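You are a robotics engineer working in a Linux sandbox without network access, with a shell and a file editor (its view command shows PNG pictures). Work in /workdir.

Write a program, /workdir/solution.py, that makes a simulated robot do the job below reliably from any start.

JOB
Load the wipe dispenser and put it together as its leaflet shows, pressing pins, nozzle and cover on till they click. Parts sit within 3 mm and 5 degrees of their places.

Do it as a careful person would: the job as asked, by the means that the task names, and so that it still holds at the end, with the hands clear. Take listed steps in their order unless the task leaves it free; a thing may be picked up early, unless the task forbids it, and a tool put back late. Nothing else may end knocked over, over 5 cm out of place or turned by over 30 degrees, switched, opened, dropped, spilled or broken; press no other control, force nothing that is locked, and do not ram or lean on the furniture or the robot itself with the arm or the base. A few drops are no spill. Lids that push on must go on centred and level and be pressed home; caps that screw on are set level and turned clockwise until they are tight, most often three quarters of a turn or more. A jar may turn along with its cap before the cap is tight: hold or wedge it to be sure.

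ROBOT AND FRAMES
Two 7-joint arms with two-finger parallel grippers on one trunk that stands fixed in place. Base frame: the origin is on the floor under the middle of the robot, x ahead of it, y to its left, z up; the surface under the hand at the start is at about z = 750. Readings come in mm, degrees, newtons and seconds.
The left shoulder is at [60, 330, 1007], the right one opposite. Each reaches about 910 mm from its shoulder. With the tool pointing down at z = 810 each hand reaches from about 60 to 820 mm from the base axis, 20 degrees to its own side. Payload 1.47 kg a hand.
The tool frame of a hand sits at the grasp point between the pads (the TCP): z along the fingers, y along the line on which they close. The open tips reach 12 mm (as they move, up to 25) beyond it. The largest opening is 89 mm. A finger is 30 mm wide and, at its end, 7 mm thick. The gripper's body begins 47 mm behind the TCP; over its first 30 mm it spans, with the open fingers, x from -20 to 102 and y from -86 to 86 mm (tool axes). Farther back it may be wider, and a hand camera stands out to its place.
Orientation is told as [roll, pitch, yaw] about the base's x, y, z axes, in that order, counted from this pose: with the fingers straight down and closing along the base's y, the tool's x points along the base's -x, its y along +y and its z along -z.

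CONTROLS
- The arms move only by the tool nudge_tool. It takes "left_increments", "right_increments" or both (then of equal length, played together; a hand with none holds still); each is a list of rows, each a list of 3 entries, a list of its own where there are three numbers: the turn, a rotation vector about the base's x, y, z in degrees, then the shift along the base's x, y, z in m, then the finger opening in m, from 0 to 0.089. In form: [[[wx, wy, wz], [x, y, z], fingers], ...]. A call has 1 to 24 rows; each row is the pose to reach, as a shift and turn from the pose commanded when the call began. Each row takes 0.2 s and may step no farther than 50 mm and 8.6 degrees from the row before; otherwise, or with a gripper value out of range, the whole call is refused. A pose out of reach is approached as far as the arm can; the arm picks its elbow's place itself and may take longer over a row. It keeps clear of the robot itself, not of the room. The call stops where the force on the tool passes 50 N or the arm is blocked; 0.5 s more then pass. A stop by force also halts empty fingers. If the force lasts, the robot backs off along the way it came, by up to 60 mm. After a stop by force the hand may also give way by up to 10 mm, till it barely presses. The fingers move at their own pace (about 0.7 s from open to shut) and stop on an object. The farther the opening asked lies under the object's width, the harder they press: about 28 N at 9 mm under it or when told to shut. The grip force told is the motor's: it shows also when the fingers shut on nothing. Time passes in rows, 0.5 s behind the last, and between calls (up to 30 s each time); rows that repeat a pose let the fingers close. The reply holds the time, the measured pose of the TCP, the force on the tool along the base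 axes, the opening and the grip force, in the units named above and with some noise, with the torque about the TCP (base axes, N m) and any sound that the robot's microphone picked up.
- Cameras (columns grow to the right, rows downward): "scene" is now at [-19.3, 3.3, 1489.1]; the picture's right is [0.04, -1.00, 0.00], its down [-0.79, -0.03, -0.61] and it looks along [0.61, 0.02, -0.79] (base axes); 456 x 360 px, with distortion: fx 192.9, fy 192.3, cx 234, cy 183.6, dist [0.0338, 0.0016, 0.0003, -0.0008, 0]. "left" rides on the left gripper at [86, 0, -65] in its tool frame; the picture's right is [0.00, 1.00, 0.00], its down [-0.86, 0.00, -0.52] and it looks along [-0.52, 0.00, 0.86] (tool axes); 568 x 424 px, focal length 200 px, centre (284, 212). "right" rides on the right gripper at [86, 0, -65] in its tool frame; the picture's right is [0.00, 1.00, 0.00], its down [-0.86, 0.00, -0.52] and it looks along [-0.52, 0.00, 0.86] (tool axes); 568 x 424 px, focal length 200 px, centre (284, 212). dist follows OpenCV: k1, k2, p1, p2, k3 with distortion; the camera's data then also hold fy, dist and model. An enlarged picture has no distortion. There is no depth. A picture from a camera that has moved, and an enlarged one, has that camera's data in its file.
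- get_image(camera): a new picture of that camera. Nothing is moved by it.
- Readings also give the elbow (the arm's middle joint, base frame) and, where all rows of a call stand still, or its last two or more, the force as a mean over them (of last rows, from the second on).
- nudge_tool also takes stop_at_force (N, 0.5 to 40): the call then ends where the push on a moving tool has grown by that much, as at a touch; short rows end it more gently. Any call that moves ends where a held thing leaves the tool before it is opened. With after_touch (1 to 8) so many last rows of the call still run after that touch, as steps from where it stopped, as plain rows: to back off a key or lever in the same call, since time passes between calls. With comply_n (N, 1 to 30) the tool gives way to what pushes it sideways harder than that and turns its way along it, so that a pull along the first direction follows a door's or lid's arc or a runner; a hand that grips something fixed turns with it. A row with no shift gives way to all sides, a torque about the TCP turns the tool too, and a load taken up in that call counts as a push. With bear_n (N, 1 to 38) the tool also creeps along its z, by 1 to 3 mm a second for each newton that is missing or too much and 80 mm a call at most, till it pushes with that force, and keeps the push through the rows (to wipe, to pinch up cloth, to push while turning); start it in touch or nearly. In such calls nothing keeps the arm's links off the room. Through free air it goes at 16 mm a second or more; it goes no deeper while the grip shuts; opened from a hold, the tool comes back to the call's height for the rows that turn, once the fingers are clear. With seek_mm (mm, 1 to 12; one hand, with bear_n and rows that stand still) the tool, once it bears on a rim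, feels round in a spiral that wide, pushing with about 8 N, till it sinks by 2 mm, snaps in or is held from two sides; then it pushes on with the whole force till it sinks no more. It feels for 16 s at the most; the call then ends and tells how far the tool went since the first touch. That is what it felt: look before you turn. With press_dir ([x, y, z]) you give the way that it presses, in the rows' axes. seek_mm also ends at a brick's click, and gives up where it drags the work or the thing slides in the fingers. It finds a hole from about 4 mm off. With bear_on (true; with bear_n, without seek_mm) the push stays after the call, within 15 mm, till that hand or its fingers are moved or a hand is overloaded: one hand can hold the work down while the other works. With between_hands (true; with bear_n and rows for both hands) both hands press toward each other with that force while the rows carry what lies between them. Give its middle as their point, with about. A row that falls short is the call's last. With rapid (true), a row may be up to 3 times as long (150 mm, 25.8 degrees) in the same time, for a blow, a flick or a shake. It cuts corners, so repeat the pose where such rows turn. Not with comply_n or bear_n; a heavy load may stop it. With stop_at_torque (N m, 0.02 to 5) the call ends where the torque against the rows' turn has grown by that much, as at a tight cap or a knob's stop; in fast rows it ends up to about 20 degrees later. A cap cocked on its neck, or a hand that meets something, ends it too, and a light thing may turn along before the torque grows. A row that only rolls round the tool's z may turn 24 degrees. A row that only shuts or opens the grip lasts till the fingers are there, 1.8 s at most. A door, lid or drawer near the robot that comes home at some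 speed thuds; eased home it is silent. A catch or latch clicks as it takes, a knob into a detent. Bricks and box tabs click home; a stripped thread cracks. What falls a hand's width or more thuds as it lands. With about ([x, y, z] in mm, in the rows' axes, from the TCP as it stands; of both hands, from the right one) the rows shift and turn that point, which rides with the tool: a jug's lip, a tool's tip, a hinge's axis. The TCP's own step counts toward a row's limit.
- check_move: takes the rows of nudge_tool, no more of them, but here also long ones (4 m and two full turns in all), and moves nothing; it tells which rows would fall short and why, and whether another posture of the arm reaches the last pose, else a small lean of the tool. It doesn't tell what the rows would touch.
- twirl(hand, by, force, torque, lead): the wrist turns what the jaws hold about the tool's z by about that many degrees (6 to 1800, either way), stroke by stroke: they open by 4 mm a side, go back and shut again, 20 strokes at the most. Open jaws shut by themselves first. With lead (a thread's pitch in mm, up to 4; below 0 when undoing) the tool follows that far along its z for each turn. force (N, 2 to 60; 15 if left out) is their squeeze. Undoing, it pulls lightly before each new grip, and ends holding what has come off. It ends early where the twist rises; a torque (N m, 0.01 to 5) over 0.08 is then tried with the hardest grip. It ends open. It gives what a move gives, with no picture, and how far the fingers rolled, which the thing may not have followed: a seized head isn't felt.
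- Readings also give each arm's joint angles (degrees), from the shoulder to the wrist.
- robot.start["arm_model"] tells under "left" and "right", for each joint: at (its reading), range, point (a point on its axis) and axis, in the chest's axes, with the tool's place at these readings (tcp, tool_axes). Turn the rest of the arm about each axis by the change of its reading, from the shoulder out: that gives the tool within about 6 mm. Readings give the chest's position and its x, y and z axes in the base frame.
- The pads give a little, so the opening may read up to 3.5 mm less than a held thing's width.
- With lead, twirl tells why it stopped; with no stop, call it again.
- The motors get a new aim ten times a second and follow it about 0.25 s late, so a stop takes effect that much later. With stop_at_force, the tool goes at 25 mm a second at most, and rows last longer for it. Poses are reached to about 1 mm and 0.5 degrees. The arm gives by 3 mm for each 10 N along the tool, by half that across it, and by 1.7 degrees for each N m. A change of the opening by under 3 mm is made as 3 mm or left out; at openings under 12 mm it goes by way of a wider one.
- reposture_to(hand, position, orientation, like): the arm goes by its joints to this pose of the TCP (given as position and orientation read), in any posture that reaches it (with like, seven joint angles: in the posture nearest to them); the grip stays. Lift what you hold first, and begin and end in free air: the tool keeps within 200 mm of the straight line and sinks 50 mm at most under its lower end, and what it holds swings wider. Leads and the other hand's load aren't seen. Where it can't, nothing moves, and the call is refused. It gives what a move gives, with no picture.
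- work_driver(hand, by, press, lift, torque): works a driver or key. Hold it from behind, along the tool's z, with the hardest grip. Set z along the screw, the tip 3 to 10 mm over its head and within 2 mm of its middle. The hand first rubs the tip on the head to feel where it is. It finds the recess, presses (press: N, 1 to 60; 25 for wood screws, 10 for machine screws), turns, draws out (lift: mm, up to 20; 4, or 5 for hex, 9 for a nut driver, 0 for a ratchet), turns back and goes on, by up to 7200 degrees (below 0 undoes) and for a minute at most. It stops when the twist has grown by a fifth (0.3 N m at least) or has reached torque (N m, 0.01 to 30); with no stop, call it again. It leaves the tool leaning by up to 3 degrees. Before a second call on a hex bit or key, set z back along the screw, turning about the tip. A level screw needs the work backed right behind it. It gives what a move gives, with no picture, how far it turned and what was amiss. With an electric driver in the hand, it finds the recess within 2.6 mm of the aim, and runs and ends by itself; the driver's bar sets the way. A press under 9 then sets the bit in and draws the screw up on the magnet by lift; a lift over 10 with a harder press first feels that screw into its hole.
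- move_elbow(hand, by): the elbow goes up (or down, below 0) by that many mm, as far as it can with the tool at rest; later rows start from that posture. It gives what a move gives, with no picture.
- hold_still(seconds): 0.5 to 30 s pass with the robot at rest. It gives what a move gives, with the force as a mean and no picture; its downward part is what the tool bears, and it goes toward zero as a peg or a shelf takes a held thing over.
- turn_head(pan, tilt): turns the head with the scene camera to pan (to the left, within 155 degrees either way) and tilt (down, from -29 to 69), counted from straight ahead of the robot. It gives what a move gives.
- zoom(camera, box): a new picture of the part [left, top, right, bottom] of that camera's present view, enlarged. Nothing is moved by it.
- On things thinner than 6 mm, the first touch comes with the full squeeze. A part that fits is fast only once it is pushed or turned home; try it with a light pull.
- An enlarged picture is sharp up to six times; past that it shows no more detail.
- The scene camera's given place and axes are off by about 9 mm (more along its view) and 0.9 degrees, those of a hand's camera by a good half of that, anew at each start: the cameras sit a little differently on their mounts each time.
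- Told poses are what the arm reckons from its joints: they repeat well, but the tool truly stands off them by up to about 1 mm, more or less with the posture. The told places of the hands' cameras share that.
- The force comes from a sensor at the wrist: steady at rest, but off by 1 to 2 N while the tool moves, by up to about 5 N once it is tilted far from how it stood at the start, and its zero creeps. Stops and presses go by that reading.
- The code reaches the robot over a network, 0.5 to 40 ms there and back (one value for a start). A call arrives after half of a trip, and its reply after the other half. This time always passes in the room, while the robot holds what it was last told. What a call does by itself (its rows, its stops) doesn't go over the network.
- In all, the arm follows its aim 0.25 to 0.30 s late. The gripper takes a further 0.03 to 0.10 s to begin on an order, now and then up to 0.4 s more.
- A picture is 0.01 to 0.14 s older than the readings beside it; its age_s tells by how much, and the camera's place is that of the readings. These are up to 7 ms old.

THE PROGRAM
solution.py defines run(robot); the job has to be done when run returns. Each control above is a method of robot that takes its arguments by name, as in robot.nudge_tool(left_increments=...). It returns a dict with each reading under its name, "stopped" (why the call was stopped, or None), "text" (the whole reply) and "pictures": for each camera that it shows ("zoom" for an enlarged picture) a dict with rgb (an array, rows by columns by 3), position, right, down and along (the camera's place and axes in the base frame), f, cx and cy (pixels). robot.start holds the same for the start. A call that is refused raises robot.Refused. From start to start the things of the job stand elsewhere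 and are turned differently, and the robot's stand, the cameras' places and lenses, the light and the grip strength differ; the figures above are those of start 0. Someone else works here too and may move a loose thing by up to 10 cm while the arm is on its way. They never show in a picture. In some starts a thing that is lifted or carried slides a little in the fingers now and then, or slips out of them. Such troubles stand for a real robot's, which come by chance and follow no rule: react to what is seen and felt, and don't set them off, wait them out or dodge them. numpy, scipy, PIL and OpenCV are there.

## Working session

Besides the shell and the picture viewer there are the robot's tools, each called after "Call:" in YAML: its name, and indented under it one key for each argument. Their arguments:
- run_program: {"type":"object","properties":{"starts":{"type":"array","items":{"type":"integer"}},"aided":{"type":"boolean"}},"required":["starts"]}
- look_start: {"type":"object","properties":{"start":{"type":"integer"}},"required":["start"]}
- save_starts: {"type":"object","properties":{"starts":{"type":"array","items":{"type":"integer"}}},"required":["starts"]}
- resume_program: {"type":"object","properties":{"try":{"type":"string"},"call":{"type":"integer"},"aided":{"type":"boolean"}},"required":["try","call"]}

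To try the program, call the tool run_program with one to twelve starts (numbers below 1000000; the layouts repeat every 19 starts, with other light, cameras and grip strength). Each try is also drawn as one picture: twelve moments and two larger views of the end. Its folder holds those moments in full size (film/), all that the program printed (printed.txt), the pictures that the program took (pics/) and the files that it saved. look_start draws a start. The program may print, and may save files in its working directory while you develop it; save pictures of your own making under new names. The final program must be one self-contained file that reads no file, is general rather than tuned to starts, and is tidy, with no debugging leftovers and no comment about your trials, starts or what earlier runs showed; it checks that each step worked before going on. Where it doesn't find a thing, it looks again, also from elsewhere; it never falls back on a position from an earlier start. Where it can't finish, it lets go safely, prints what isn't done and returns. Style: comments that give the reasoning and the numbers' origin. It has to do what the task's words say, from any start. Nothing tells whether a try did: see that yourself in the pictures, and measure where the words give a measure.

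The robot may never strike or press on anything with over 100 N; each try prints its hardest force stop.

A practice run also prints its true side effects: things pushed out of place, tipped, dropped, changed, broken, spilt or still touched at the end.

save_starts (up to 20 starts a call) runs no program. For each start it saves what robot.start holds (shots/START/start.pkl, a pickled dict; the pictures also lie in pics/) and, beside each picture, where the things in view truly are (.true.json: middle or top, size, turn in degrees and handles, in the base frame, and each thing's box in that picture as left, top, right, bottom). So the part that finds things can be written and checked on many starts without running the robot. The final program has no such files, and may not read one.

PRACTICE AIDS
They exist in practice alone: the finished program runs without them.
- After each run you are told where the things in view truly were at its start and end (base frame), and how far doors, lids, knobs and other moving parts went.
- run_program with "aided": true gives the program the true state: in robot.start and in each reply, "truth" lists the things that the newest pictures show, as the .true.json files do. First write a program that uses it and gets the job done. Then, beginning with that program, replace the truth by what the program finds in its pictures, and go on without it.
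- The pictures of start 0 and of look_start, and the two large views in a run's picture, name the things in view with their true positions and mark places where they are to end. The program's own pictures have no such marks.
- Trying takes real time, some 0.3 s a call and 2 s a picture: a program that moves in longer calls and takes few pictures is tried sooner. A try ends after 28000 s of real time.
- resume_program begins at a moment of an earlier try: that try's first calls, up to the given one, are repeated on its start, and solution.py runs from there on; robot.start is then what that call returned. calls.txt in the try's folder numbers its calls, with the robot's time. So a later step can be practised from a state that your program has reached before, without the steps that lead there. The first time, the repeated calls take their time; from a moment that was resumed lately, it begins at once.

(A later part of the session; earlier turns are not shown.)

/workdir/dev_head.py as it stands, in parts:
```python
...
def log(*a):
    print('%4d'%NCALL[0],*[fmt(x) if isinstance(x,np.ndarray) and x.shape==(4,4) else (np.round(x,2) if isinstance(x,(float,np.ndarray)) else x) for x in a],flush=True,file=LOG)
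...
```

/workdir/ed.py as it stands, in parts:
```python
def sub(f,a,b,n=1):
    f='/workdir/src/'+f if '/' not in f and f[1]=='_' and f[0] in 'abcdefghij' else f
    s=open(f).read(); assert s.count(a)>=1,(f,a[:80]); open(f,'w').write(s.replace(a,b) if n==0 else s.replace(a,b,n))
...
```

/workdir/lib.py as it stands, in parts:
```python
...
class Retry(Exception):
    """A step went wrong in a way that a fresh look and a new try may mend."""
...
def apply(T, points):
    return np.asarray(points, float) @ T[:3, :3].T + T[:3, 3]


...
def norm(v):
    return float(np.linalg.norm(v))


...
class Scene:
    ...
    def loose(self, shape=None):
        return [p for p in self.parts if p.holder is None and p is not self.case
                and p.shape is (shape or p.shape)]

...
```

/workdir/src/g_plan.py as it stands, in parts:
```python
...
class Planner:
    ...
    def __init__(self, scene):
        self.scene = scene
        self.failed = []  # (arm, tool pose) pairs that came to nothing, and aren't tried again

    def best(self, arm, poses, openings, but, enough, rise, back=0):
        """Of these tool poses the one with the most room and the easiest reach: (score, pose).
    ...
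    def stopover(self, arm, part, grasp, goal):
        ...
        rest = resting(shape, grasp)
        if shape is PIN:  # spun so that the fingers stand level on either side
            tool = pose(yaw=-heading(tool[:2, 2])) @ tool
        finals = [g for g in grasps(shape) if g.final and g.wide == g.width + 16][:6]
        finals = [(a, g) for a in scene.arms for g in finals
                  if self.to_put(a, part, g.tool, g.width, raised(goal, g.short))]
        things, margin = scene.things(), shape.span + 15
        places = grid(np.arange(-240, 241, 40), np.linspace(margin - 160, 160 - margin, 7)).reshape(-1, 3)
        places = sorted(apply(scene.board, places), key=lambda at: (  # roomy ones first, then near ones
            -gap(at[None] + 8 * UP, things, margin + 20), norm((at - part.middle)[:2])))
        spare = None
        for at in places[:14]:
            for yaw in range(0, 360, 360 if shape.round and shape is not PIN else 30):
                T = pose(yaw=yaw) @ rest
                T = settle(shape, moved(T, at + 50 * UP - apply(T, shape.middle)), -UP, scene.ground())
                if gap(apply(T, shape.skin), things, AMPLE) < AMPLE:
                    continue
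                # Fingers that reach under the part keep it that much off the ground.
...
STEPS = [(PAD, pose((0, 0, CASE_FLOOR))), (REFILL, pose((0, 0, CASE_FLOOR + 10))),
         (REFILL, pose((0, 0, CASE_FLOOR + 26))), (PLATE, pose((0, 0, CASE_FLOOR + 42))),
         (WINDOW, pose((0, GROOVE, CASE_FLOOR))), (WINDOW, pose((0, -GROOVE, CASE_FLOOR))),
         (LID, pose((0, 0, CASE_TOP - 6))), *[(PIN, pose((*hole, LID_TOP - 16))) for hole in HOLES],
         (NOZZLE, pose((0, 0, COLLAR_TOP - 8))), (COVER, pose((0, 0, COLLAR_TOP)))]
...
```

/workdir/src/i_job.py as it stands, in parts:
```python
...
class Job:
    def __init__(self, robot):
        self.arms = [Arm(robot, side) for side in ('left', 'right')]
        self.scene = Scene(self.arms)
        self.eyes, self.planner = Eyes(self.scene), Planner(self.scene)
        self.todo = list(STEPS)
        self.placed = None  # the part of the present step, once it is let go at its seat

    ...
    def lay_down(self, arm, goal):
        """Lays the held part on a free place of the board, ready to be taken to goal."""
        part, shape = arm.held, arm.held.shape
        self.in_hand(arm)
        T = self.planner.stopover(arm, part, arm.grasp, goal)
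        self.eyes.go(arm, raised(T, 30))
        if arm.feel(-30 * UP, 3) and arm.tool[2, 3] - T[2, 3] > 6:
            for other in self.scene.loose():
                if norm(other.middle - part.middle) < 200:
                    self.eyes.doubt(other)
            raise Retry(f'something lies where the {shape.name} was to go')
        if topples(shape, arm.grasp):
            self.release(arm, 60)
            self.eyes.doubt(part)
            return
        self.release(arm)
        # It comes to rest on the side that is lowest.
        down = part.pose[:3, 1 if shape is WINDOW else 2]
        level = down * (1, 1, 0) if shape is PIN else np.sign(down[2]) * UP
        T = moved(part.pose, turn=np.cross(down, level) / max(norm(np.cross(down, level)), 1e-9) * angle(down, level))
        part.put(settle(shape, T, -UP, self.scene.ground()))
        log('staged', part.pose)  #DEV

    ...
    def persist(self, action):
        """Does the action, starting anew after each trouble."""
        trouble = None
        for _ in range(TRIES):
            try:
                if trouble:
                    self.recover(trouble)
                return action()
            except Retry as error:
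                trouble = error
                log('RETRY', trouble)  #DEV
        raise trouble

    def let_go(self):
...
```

```bash
cd /workdir && cat src/c_vision.py; cat x_run.py; cat build.py; cat sm.sh; cat t_end.py; cat ed.py
```

```text
# ---------------------------------------------------------------- pictures and model fits

PICTURE = np.array([568, 424])
MOUNT = pose((86, 0, -65), roll=-31.15, yaw=90)  # a hand camera (right, down, along) as told
SHADE = 0.35  # weight of brightness beside tint: shadows change the former, hardly the latter
GRAIN = 1.5  # grey levels by which neighbouring pixels differ even after smoothing


def colours(rgb):
    """Per pixel (log R/G, log B/G, weighted log brightness); +4 calms the grain in the dark."""
    x = rgb.astype(np.float32) + 4
    return np.dstack([np.log(x[..., 0] / x[..., 1]), np.log(x[..., 2] / x[..., 1]),
                      SHADE * np.log(x.mean(2))])


def pick_pixels(image, uv):
    """Interpolated values at picture coordinates, which count from the picture's corner."""
    uv = (uv - 0.5).astype(np.float32)
    return cv2.remap(image, uv[..., 0], uv[..., 1], cv2.INTER_LINEAR,
                     borderMode=cv2.BORDER_REPLICATE)


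class Shot:
    """One picture of a hand camera; `screens` are the (shape, pose) pairs that may hide things.

    The camera's place is reckoned from the told tool pose, so that what is measured in
    the picture shares the small errors of the poses to which the arm is then sent."""

    def __init__(self, picture, arm, screens=()):
        self.rgb = cv2.GaussianBlur(picture['rgb'].astype(np.float32), (0, 0), 0.7)
        self.f, self.centre = picture['f'], np.array([picture['cx'], picture['cy']])
        self.arm, self.tool, self.screens = arm, arm.tool, list(screens)

    @property
    def camera(self):
        return self.tool @ self.arm.mount

    @cached_property
    def colours(self):
        return colours(self.rgb)

    def project(self, points):
        local = apply(inverse(self.camera), points)
        depth = np.maximum(local[..., 2], 1.0)
        return self.centre + self.f * local[..., :2] / depth[..., None], depth

    def inside(self, uv, border=4):
        return ((uv > border) & (uv < np.array(self.rgb.shape[1::-1]) - border)).all(-1)

    def hidden(self, points, others=(), grow=1.0):
        out = np.zeros(len(points), bool)
        for shape, T in [*self.screens, *others]:
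            out |= shape.crossing(T, self.camera[:3, 3], points, grow) < 1
        return out


class Edges:
    """The edges that a shape at a pose should show in a shot: its outline and its rims."""

    def __init__(self, shot, shape, T, others=()):
        self.shot, self.shape = shot, shape
        p, t, length, n0, n1, rim = shape.samples
        eye = shot.camera[:3, 3]
        sight = apply(inverse(T), eye) - p
        f0, f1 = (n0 * sight).sum(1), (n1 * sight).sum(1)
        keep = np.flatnonzero(np.where(rim, f0 > 0.2 * np.linalg.norm(sight, axis=1), f0 * f1 < 0))
        keep = keep[shot.inside(shot.project(apply(T, p[keep]))[0])]
        world = apply(T, p[keep])
        own = shape.crossing(T, eye, world, -0.1)
        keep = keep[np.where(rim[keep], own > 1, np.isinf(own)) & ~shot.hidden(world, others)]
        self.local, self.rim, self.length = p[keep] @ shape.strain, rim[keep], length[keep]
        self.world = apply(T, self.local)
        self.uv, depth = shot.project(self.world)
        self.scale = shot.f / depth  # pixels per mm
        way = shot.project(apply(T, self.local + 0.5 * t[keep]))[0] - self.uv
        self.length = self.length * np.linalg.norm(way, axis=1) / (0.5 * self.scale)
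        normal = way[:, ::-1] * (1, -1) / (np.linalg.norm(way, axis=1, keepdims=True) + 1e-9)
        outward = np.abs(f1[keep, None]) * n0[keep] + np.abs(f0[keep, None]) * n1[keep]
        outward /= np.linalg.norm(outward, axis=1, keepdims=True) + 1e-9
        out = shot.project(apply(T, self.local + 0.5 * outward))[0] - self.uv
        self.normal = normal * np.where((normal * out).sum(1) < 0, -1, 1)[:, None]

    def strength(self, inner, outer):
        """How much a step from colour inner to outer looks like one of these edges.

        An outline has the part's tint on its inner side; a rim is any step in brightness."""
        rim = self.rim.reshape((-1,) + (1,) * (inner.ndim - 2))
        off_in, off_out = (np.linalg.norm(c[..., :2] - self.shape.tint, axis=-1) for c in (inner, outer))
        slack = 0.12 + 0.4 * norm(self.shape.tint)
        gate = np.clip(2 - off_in / slack, 0.1, 1) * np.clip(1 + (off_out - off_in) / 0.08, 0.1, 1)
        step = np.linalg.norm(outer - inner, axis=-1)
        return np.where(rim, step, step * gate)

    def search(self, reach):
        """For each sample the way (pixels along its normal) to the edge, and that edge's strength."""
        wide = np.maximum(reach * self.scale, 2.0)
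        steps = np.arange(-int(wide.max()) - 4, int(wide.max()) + 5, dtype=float)
        uv = self.uv[:, None] + steps[:, None] * self.normal[:, None]
        aside = 1.2 * self.normal[:, None, ::-1] * (1, -1)
        rgb = sum(pick_pixels(self.shot.rgb, uv + k * aside) for k in (-1, 0, 1)) / 3
        c = colours(rgb)
        grain = GRAIN / (4 + (rgb[:, :-4] + rgb[:, 4:]).mean(2) / 2)
        strength = np.maximum(self.strength(c[:, :-4], c[:, 4:]) - grain, 0) + 1e-4
        place = steps[2:-2]
        best = np.argmax(np.sqrt(strength) * np.exp(-0.5 * (place / wide[:, None]) ** 2)
                         * (np.abs(place) <= wide[:, None]), 1)
        # Logarithms draw a blurred edge toward its dark side, so its exact place is
        # taken from the plain colour step, by a parabola through the steepest slope.
        rows = np.arange(len(best))
        way = rgb[rows, best + 4] - rgb[rows, best]
        slope = np.einsum('ijk,ik->ij', rgb[:, 3:-1] - rgb[:, 1:-3], way)
        near = np.clip(best[:, None] + np.arange(-1, 2), 1, len(place) - 2)
        peak = near[rows, np.argmax(slope[rows[:, None], near], 1)]
        a, b, d = (slope[rows, peak + k] for k in (-1, 0, 1))
        fine = np.clip(0.5 * (a - d) / np.minimum(a - 2 * b + d, -1e-6), -1, 1)
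        return place[peak] + fine, strength[rows, best]

    def sensitivity(self, origin):
        """Pixels along the normals per mm of shift and per degree of turn about origin."""
        R = self.shot.camera[:3, :3]
        ray = (self.uv - self.shot.centre) / self.shot.f
        push = (np.column_stack([self.normal, -(self.normal * ray).sum(1)]) @ R.T) * self.scale[:, None]
        return np.hstack([push, np.radians(np.cross(self.world - origin, push))])

    def best_shift(self, reach):
        """The shift across the view, up to reach, that lays the most samples on edges."""
        scale = float(np.median(self.scale))
        stride = max(scale * reach / 14, 1.0)
        soft = cv2.GaussianBlur(self.shot.colours, (0, 0), 0.7 * stride)
        line = np.arange(-reach * scale, reach * scale + 1, stride)
        grid = np.stack(np.meshgrid(line, line), -1).reshape(-1, 2)
        uv, step = self.uv[:, None] + grid, (1 + stride) * self.normal[:, None]
        strength = self.strength(pick_pixels(soft, uv - step), pick_pixels(soft, uv + step))
        best = grid[np.argmax(self.length @ np.sqrt(np.minimum(strength, 0.4)))]
        return self.shot.camera[:3, :2] @ best / scale


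EDGE_MIN = 0.025  # colour steps under this are the pattern of the wood
FREE = (30, 30, 30, 30, 30, 30)  # how far a pose may be off: mm along, degrees about x, y, z


def weigh(edges, gap, strength, reach):
    """Weights that mute faint edges and those much farther off than the search expects.

    Neighbouring samples err alike, so a quarter span of edge counts as one measurement."""
    tolerance = np.maximum(0.35 * reach * edges.scale, 0.7)
    return (4 * edges.length / edges.shape.span * np.clip(strength / EDGE_MIN - 0.7, 0, 1)
            / (1 + (gap / tolerance) ** 2) ** 2 / tolerance ** 2)


def fit(shape, T, shots, slack=FREE, others=(), reach=3.0, shift=0.0, axes=np.eye(3)):
    """Moves the pose T till the shape's edges lie on those in the shots.

    slack tells, along and about `axes`, how far T may be off; reach is the first search
    width at the edges, after a coarse shift of up to `shift`. Returns the pose and the
    share of the visible edges that then lie on a real one."""
    first = T
    frame = np.kron(np.eye(2), axes)
    prior = frame @ np.diag(1 / np.square(np.array(slack, float))) @ frame.T
    if shift:
        edges = Edges(shots[0], shape, T, others)
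        if len(edges.uv) < 8:
            return T, 0.0
        way = edges.best_shift(shift)
        sight = apply(T, shape.middle) - shots[0].camera[:3, 3]
        if slack[2] < 3 and axes[2, 2] > 0.99:  # a thing of known height slides along the view
            way -= sight * way[2] / sight[2]
        first = T = moved(T, way)
    for width in np.geomspace(reach, 0.6, 8):
        origin = apply(T, shape.middle)
        gone = np.r_[origin - apply(first, shape.middle), offset(first, T)[1]]
        H, g = prior.copy(), -prior @ gone
        if shape.round:  # its spin can't be seen
            H[3:, 3:] += 10 * np.outer(T[:3, 2], T[:3, 2])
        for shot in shots:
            edges = Edges(shot, shape, T, others)
            if len(edges.uv) >= 8:
                gap, strength = edges.search(width)
                J, w = edges.sensitivity(origin), weigh(edges, gap, strength, width)
                H += J.T @ (w[:, None] * J)
                g += J.T @ (w * gap)
        step = np.linalg.solve(H, g)
        T = moved(T, turn=step[3:])
        T[:3, 3] += origin + step[:3] - apply(T, shape.middle)
    shares = [support(shape, T, shot, others, 0.5 * len(shots)) for shot in shots]
    return T, min((share for share in shares if share is not None), default=0.0)


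def support(shape, T, shot, others, within):
    """The share of the shape's visible edges that the shot shows `within` so many mm, or a pixel.

    One view fits to 0.5 mm; each further one disagrees with it by about as much again.
    None if too little of the shape is in sight to tell."""
    edges = Edges(shot, shape, T, others)
    if edges.length.sum() < 1.2 * shape.span:
        return None
    gap, strength = edges.search(within + 0.4)
    good = (np.abs(gap) < np.maximum(within * edges.scale, 1.0)) & (strength > EDGE_MIN)
    return float(edges.length[good].sum() / edges.length.sum())


def calibrate(arm, views):
    """Finds how the camera sits on its mount from (shot, pose of the case fitted in it) pairs.

    With the right mount all views agree on one upright pose of the case. Returns that pose
    and the remaining scatter in mm."""
    marks = []
    for shot, T in views:
        edges = Edges(shot, CASE, T)
        gap, strength = edges.search(0.6)
        marks.append((shot, edges, edges.uv + gap[:, None] * edges.normal,
                      np.sqrt(weigh(edges, gap, strength, 0.6))))
    start = arm.mount
    mean = np.mean([T[:3, 3] for _, T in views], 0)
    yaw = heading(views[0][1][:3, 0])

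    def misses(x):
        arm.mount = start @ moved(np.eye(4), x[:3], x[3:6])
        case = pose(mean + x[6:9], yaw=yaw + x[9])
        return np.concatenate([w * ((shot.project(apply(case, e.local))[0] - uv) * e.normal).sum(1)
                               for shot, e, uv, w in marks] + [x[:3] / 10, x[3:6]])

    x = np.zeros(10)
    for _ in range(4):
        r = misses(x)
        J = np.transpose([(misses(x + 1e-3 * d) - r) / 1e-3 for d in np.eye(10)])
        x -= np.linalg.lstsq(J, r, rcond=None)[0]
    r = misses(x)
    scatter = np.sqrt(r @ r / sum((w * e.scale) @ (w * e.scale) for _, e, _, w in marks))
    return pose(mean + x[6:9], yaw=yaw + x[9]), float(scatter)


def save(job,k):
    sc=job.scene
    st=dict(arms=[dict(mount=a.mount,aim=a.aim,order=a.order) for a in job.arms],board=sc.board,
        parts=[(p.shape.name,p.local,p.holder is not None) for p in sc.parts],active=sc.active and sc.active.side,k=k,ncall=NCALL[0],start={x:v for x,v in START[0].items() if x!='truth'} if k<=0 else None)
    pickle.dump(st,open('state%02d.pkl'%k,'wb'))
    log('STATE',k)
START=[None]
def restore(robot,path,k):
    st=pickle.load(open(f'{path}/state{k:02d}.pkl','rb')); first=pickle.load(open(f'{path}/state00.pkl','rb'))['start']
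    class R: start=first
    job=Job(R); now=robot.hold_still(seconds=0.5); START[0]=first; sc=job.scene
    SH={v.name:v for v in globals().values() if isinstance(v,Shape)}
    for a,d in zip(job.arms,st['arms']): a.robot=robot; a.note(now); a.__dict__.update(d)
    sc.board=st['board']
    for n,T,inside in st['parts']:
        p=Part(SH[n],T); sc.parts.append(p)
        if n=='case': sc.case=p
        if inside: p.holder=sc.case
        if inside and n=='lid': sc.lid=p
    sc.active={a.side:a for a in job.arms}.get(st['active']); NCALL[0]=st['ncall']+1
    job.todo=job.todo[max(k,0):]
    return job
RESUME=None; LAST=13
def hook(job,k): pass
def run(robot):
    job=None
    try:
        if RESUME: job=restore(robot,*RESUME)
        else:
            START[0]=robot.start; job=Job(robot)
            job.persist(job.eyes.prepare); save(job,-1)
        if not RESUME or RESUME[1]<0: job.persist(job.secure)
        while 13-len(job.todo)<LAST:
            save(job,13-len(job.todo)); hook(job,13-len(job.todo)); job.persist(job.step)
        save(job,LAST)
        job.scene.travel(job.scene.active,job.scene.active.rest)
        print('DONE')
    except Exception as e: traceback.print_exc(file=LOG); print('FAILED at',job and 13-len(job.todo),repr(e)[:100])
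    log('real',time.time()-T0); dump()
import sys,glob
mode=sys.argv[1] if len(sys.argv)>1 else 'dev'
src='\n\n'.join(open(f).read().strip('\n')+'\n' for f in sorted(glob.glob('src/*.py')))
if mode=='final':
    out=''.join(l for l in src.splitlines(True) if '#DEV' not in l)
else:
    out=src+'\n\n'+open('dev_head.py').read()
    for f in sys.argv[2:]: out+='\n\n'+open(f).read()
open('solution.py' if mode!='lib' else 'lib.py','w').write(out)
print(len(out.splitlines()),'lines')
#!/bin/bash
# sm.sh PREFIX : retries per run
for d in /workdir/runs/$1*/; do echo "== $(basename $d) $(tail -1 $d/printed.txt | cut -c1-90)"; grep 'RETRY\|swing refused\| drag \| hunt ' $d/log.txt | sed -E 's/ RETRY the / /; s/\[[^]]*\]//g; s/ +/ /g' | cut -c1-75 | head -${N:-14} | tr '\n' ';'; echo; done
import pickle,glob,sys,numpy as np
for d in sorted(sum([glob.glob(f'runs/{p}*') for p in sys.argv[1:]],[])):
    try: S=pickle.load(open(d+'/shots.pkl','rb'))['shots']
    except Exception: continue
    hist={}
    for s in S:
        t=s.get('truth')
        if not t: continue
        th=t['things'] if isinstance(t,dict) else t
        case=[x for x in th if x['name']=='dispenser case']
        if not case: continue
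        c=np.array(case[0]['centre']); y=np.radians(case[0]['yaw']); R=np.array([[np.cos(y),np.sin(y)],[-np.sin(y),np.cos(y)]])
        for x in th:
            if x['name'] in('wipe refill','moisture pad','weight plate'):
                o=R@(np.array(x['centre'])-c)[:2]
                if np.abs(o).max()<12: hist.setdefault((x['name'][-4:],round((x['centre'][2]-762)/8)),[]).append((s['call'],o.round(1).tolist()))
    print(d[5:],' '.join(f"{k[0]}{v[0][1]}>{v[-1][1]}@{v[-1][0]}" for k,v in hist.items()))
def sub(f,a,b,n=1):
    f='/workdir/src/'+f if '/' not in f and f[1]=='_' and f[0] in 'abcdefghij' else f
    s=open(f).read(); assert s.count(a)>=1,(f,a[:80]); open(f,'w').write(s.replace(a,b) if n==0 else s.replace(a,b,n))
def between(f,a,b,new):
    f='/workdir/src/'+f
    s=open(f).read(); i=s.index(a); j=s.index(b,i) if b else len(s); open(f,'w').write(s[:i]+new+s[j:])
```

```bash
cd /workdir && ls; ls tries 2>/dev/null | tail -20; cat t_snap.py; cat t_jolt.py; cat x_jolt.py
```

```text
build.py
cal0.py
cal1.py
cal_l0.npy
cal_r0.npy
col.py
dev_head.py
ed.py
hv.py
kin0.py
lg.sh
lib.py
lib0.py
mont.py
pics
pk.py
res.sh
runs
shots
sm.sh
solution.py
src
src_v024
start0
t1.py
t_M.py
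t_col.py
t_dbg.py
t_det.py
t_end.py
t_flat.py
t_flat2.py
t_hunt.py
t_jolt.py
t_plan.py
t_rand.py
t_slip.py
t_snap.py
t_spot.py
tr.sh
v.py
vw.py
x_drop.py
x_jolt.py
x_run.py
x_survey.py
x_t.py
import glob,sys,re,numpy as np
def vec(s): return np.array([float(x) for x in s.split()])
rows=[]
for d in sorted(sum([glob.glob(f'runs/{p}*') for p in sys.argv[1:]],[])):
    try: L=open(d+'/log.txt').read().split('\n')
    except Exception: continue
    k=-1; P=[]; before=None
    for l in L:
        m=re.search(r'STATE (-?\d+)',l)
        if m: k=int(m[1]); P=[]
        if not 7<=k<=10: continue
        m=re.search(r'  \. (l|r) \d+ .*?\[(\S+) (\S+) (\S+) \| (\S+) (\S+) (\S+)\]',l)
        if m: side=m[1]; at=np.array([float(m[2]),float(m[3])]); yaw=float(m[7])
        m=re.search(r'press (\S+) \[(.*?)\] \[(.*?)\] (\w+)',l)
        if m: P.append((float(m[1]),vec(m[2]),vec(m[3]),m[4]=='True',side,at,yaw))
        m=re.search(r'in case \[(\S+) (\S+) (\S+) .*\] (\S+)',l)
        if m:
            p=np.array([float(m[1]),float(m[2])]); o=p-np.sign(p)*(75,29); o=np.array([o[1],-o[0]])
            if not P: before=o; continue
            j=next((i for i,x in enumerate(P) if x[3]),None)
            if j and float(m[4])>0.7:
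                a,b=P[j-1],P[j]; sh=np.array([60,330 if a[4]=='l' else -330]); u=(a[5]-sh); r=np.linalg.norm(u); u/=r; R=np.array([u,[-u[1],u[0]]])
                rows.append([r,a[1][2],*(R@a[1][:2]),*(R@(b[2]-a[2])),a[0]-b[0],*(R@o)])
                if np.hypot(*o)>1.2: print(d[5:],k,a[4],np.round(rows[-1],1).tolist(),before.round(1))
            P=[]
rows=np.array(rows); print(len(rows),'r Fz Fr Ft jumpr jumpt drop offr offt'); print(rows.mean(0).round(2)); print(rows.std(0).round(2)); print(np.corrcoef(rows.T)[-2:].round(2))
import glob,sys,re,numpy as np
for d in sorted(sum([glob.glob(f'runs/{p}*') for p in sys.argv[1:]],[])):
    try: L=open(d+'/log.txt').read().split('\n')
    except Exception: continue
    k=-1; first={}
    for l in L:
        m=re.search(r'STATE (-?\d+)',l)
        if m: k=int(m[1])
        m=re.search(r'track \[(\S+) (\S+) \S+ \| \S+ \S+ (\S+)\] (\S+) (\d)',l)
        if m and float(m[4])>0.8 and (k not in first or m[5]=='2' and not first[k][1]): first[k]=(np.array([float(m[i]) for i in (1,2,3)]),m[5]=='2')
    if 12 in first:
        ks=sorted(first); print(d[5:],' '.join('%d:%s'%(b,','.join('%.1f'%v for v in first[b][0]-first[a][0])) for a,b in zip(ks,ks[1:]) if b>=7))
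STEPS[:]=[STEPS[0],STEPS[1],(PLATE,pose((0,0,CASE_FLOOR+26))),STEPS[6],*STEPS[7:11]]
def face(s,T,y,xs,zs):
    g=np.stack(np.meshgrid(xs,[y],zs,indexing='ij'),-1)[:,0].transpose(1,0,2)
    return pick_pixels(s.rgb,s.project(apply(T,g))[0]).astype(np.float32)
def measure(job,first=[]):
    sc,eyes=job.scene,job.eyes; arm=sc.arms[0]
    if not first: first.append(sc.case.pose)
    C=first[0]
    assert eyes.view(arm,apply(C,(0,0,50)),170,(0,),(-42,-38))
    ss=[arm.look(apply(C,[(-30,-42,15),(30,-42,15),(30,-28,45)])) for _ in range(2)]
    return [np.mean([face(s,C,y,np.arange(-32,32,.1),np.arange(*z,.1)) for s in ss],0) for y,z in((-42,(15,40)),(-28,(22,42)))]
def trial(job):
    sc=job.scene; M=[measure(job)]; g=np.random.default_rng()
    pins=[p for p in sc.parts if p.shape is PIN and p.holder]
    job.check=lambda *a:None
    for p,(_,seat) in zip(pins,STEPS[4:]):
        sc.active=sc.active; job.placed=p
        variant(job,p,seat,g)
        for a in job.arms: a.clicks=0
        M.append(measure(job))
    pickle.dump(M,open('M.pkl','wb'))
def variant(job,p,seat,g): job.press(p,seat)
def run(robot):
    job=None
    try:
        if RESUME: job=restore(robot,*RESUME); trial(job)
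        else:
            START[0]=robot.start; job=Job(robot)
            job.persist(job.eyes.prepare); save(job,-1); job.persist(job.secure); save(job,0)
            job.press=lambda *a: None
            while job.todo: job.persist(job.step)
            save(job,8)
        print('DONE')
    except Exception as e: traceback.print_exc(file=LOG); print('FAILED',repr(e)[:100])
    dump()
```

```bash
cd /workdir && cp -r src src_v035 && python3 - <<'E'
from ed import *
sub('g_plan.py',"""        self.failed = []  # (arm, tool pose) pairs that came to nothing, and aren't tried again
""","""        self.failed = []  # (arm, tool pose) pairs that came to nothing, and aren't tried again
        self.taken = []  # places at which something unseen was felt to lie
""")
sub('g_plan.py',"""        places = sorted(apply(scene.board, places), key=lambda at: (  # roomy ones first, then near ones
""","""        places = [at for at in apply(scene.board, places)
                  if all(norm((at - point)[:2]) > margin + 40 for point in self.taken)]
        places.sort(key=lambda at: (  # roomy ones first, then near ones
""")
sub('i_job.py',"""            for other in self.scene.loose():
                if norm(other.middle - part.middle) < 200:""","""            self.planner.taken.append(part.middle)
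            for other in self.scene.loose():
                if norm(other.middle - part.middle) < 200:""")
sub('i_job.py',"""            except Retry as error:
                trouble = error
                log('RETRY', trouble)  #DEV
        raise trouble
""","""            except (Retry, self.refused) as error:
                trouble = error
                log('RETRY', trouble)  #DEV
        raise Retry(trouble)
""")
sub('i_job.py',"""        self.todo = list(STEPS)
""","""        self.refused = robot.Refused
        self.todo = list(STEPS)
""")
sub('x_run.py',"    class R: start=first","    class R: start=first; Refused=robot.Refused")
E
grep -n "Refused" dev_head.py; python3 build.py lib; python3 build.py dev x_run.py; cat t_plan.py | head -40; (time OMP_NUM_THREADS=1 python3 t_plan.py 2 5 7 10 17 13) 2>&1 | tail -30
```

```text
2124 lines
2165 lines
from vw import *
import json,time
NAME={'dispenser lid':LID,'weight plate':PLATE,'wipe refill':REFILL,'moisture pad':PAD,'nozzle cover':COVER,'nozzle':NOZZLE,'corner pin':PIN,'side window':WINDOW}
def fail(): raise Retry("nograsp")
def world(st):
    start=pickle.load(open(f'shots/{st}/start.pkl','rb')); r=FA(); r.start=start
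    arms=[Arm(r,s) for s in('left','right')]
    for a in arms: a.tool=a.aim=a.rest
    tr=json.load(open(f'shots/{st}/pics/000_scene.true.json'))['things']
    b=[x for x in tr if 'board' in x['name']][0]['centre']
    sc=Scene(arms); sc.board=pose((b[0],b[1],762),yaw=-90); case=sc.case=Part(CASE,sc.board@CASE_ON_BOARD); sc.parts=[case]
    for x in tr:
        sh=NAME.get(x['name'])
        if not sh: continue
        A=pose(yaw=x['yaw']); c=np.array(x['centre'])
        if sh is PIN: A=pose(pitch=x['tilt'],yaw=x['yaw'])
        elif x['tilt']>2: A=moved(A,turn=(0,x['tilt']*np.sign(c[0]-b[0]),0))
        sc.parts.append(Part(sh,moved(A,c-apply(A,sh.middle))))
        if sh is not WINDOW and sh is not PAD: sc.parts[-1].put(settle(sh,sc.parts[-1].pose,-UP,sc.ground()))
    return sc,case
if __name__=='__main__':
  for st in map(int,sys.argv[1:]):
    sc,case=world(st); pl=Planner(sc); out=[]; t0=time.time()
    for sh,seat in STEPS:
        goal=case.pose@seat; o=sh.name.split()[-1][:3]+':'; t1=time.time()
        try:
          for k in range(3):
            part,arm,g,T=pl.choose(sc.loose(sh),goal) or fail()
            o+=arm.side[0]+('%.0f'%g.cost if g.cost else '')+'(%.0f)'%(pl.to_take(arm,part,g)[0])
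            A=T@inverse(g.tool); keep=arm.tool; arm.tool=T; part.put(A,arm)
            if g.final and pl.to_put(arm,part,g.tool,g.width,raised(goal,g.short)): arm.tool=keep; break
            arm.tool=pl.stopover(arm,part,g,goal); P=part.pose
            if sh is PIN: P=pose(P[:3,3],pitch=90,yaw=heading(P[:3,2]))
            part.put(settle(sh,P,-UP,sc.ground())); arm.tool=keep; o+='>'
          else: o+='LOOP'
        except Retry as e: o+='FAIL '+str(e); part=([p for p in sc.parts if p.shape is sh and p.holder is not case])[0]
        part.put(case.pose@seat,case); out.append(o+('[%.0fs]'%(time.time()-t1) if time.time()-t1>5 else ''))
    print(st,'%.0fs'%(time.time()-t0),' '.join(out),flush=True)
2 22s pad:l(9) ref:l(8) ref:l(7) pla:r(8) win:l(9) win:l2(10) lid:r(9) pin:r1(10)>r(7) pin:r(8)>r1(8) pin:r(8)>l1(10) pin:r2(7)>r(7)[6s] noz:l3(7) cov:r(7)
5 13s pad:l(10) ref:l(9) ref:l(8) pla:l(9) win:l(10) win:l(10) lid:r3(9) pin:l(9) pin:r1(7) pin:r1(10)>r1(9) pin:r4(6)>r0(8) noz:l(10) cov:r3(10)
7 13s pad:l(9) ref:r(10) ref:l(7) pla:r(9) win:l(9) win:l2(10) lid:r(9) pin:r(6) pin:r(7) pin:r1(6) pin:r(7)>r(6)[6s] noz:r(8) cov:r(8)
10 18s pad:l(9) ref:l(8) ref:l(8) pla:l(9) win:l(9) win:l2(10) lid:r(9) pin:r1(6) pin:r1(6) pin:r(8)>r(7) pin:r3(10)>r1(7)[6s] noz:l3(7) cov:r(6)
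17 19s pad:l(10) ref:r(9) ref:l(8) pla:l(9) win:l(9) win:l(9) lid:r(10) pin:r(9)>r1(9) pin:r(9)>r1(8)[5s] pin:r1(8) pin:r1(6)>r(6)[7s] noz:r(8) cov:r(8)
13 11s pad:l(10) ref:l(9) ref:l(9) pla:l(10) win:l2(10) win:l(10) lid:r(10) pin:l(8) pin:r(9)>r(7) pin:r(8)>l(7) pin:r(8)>l(10) noz:l(10) cov:r(9)

real	1m35.647s
user	1m32.074s
sys	0m0.075s
```

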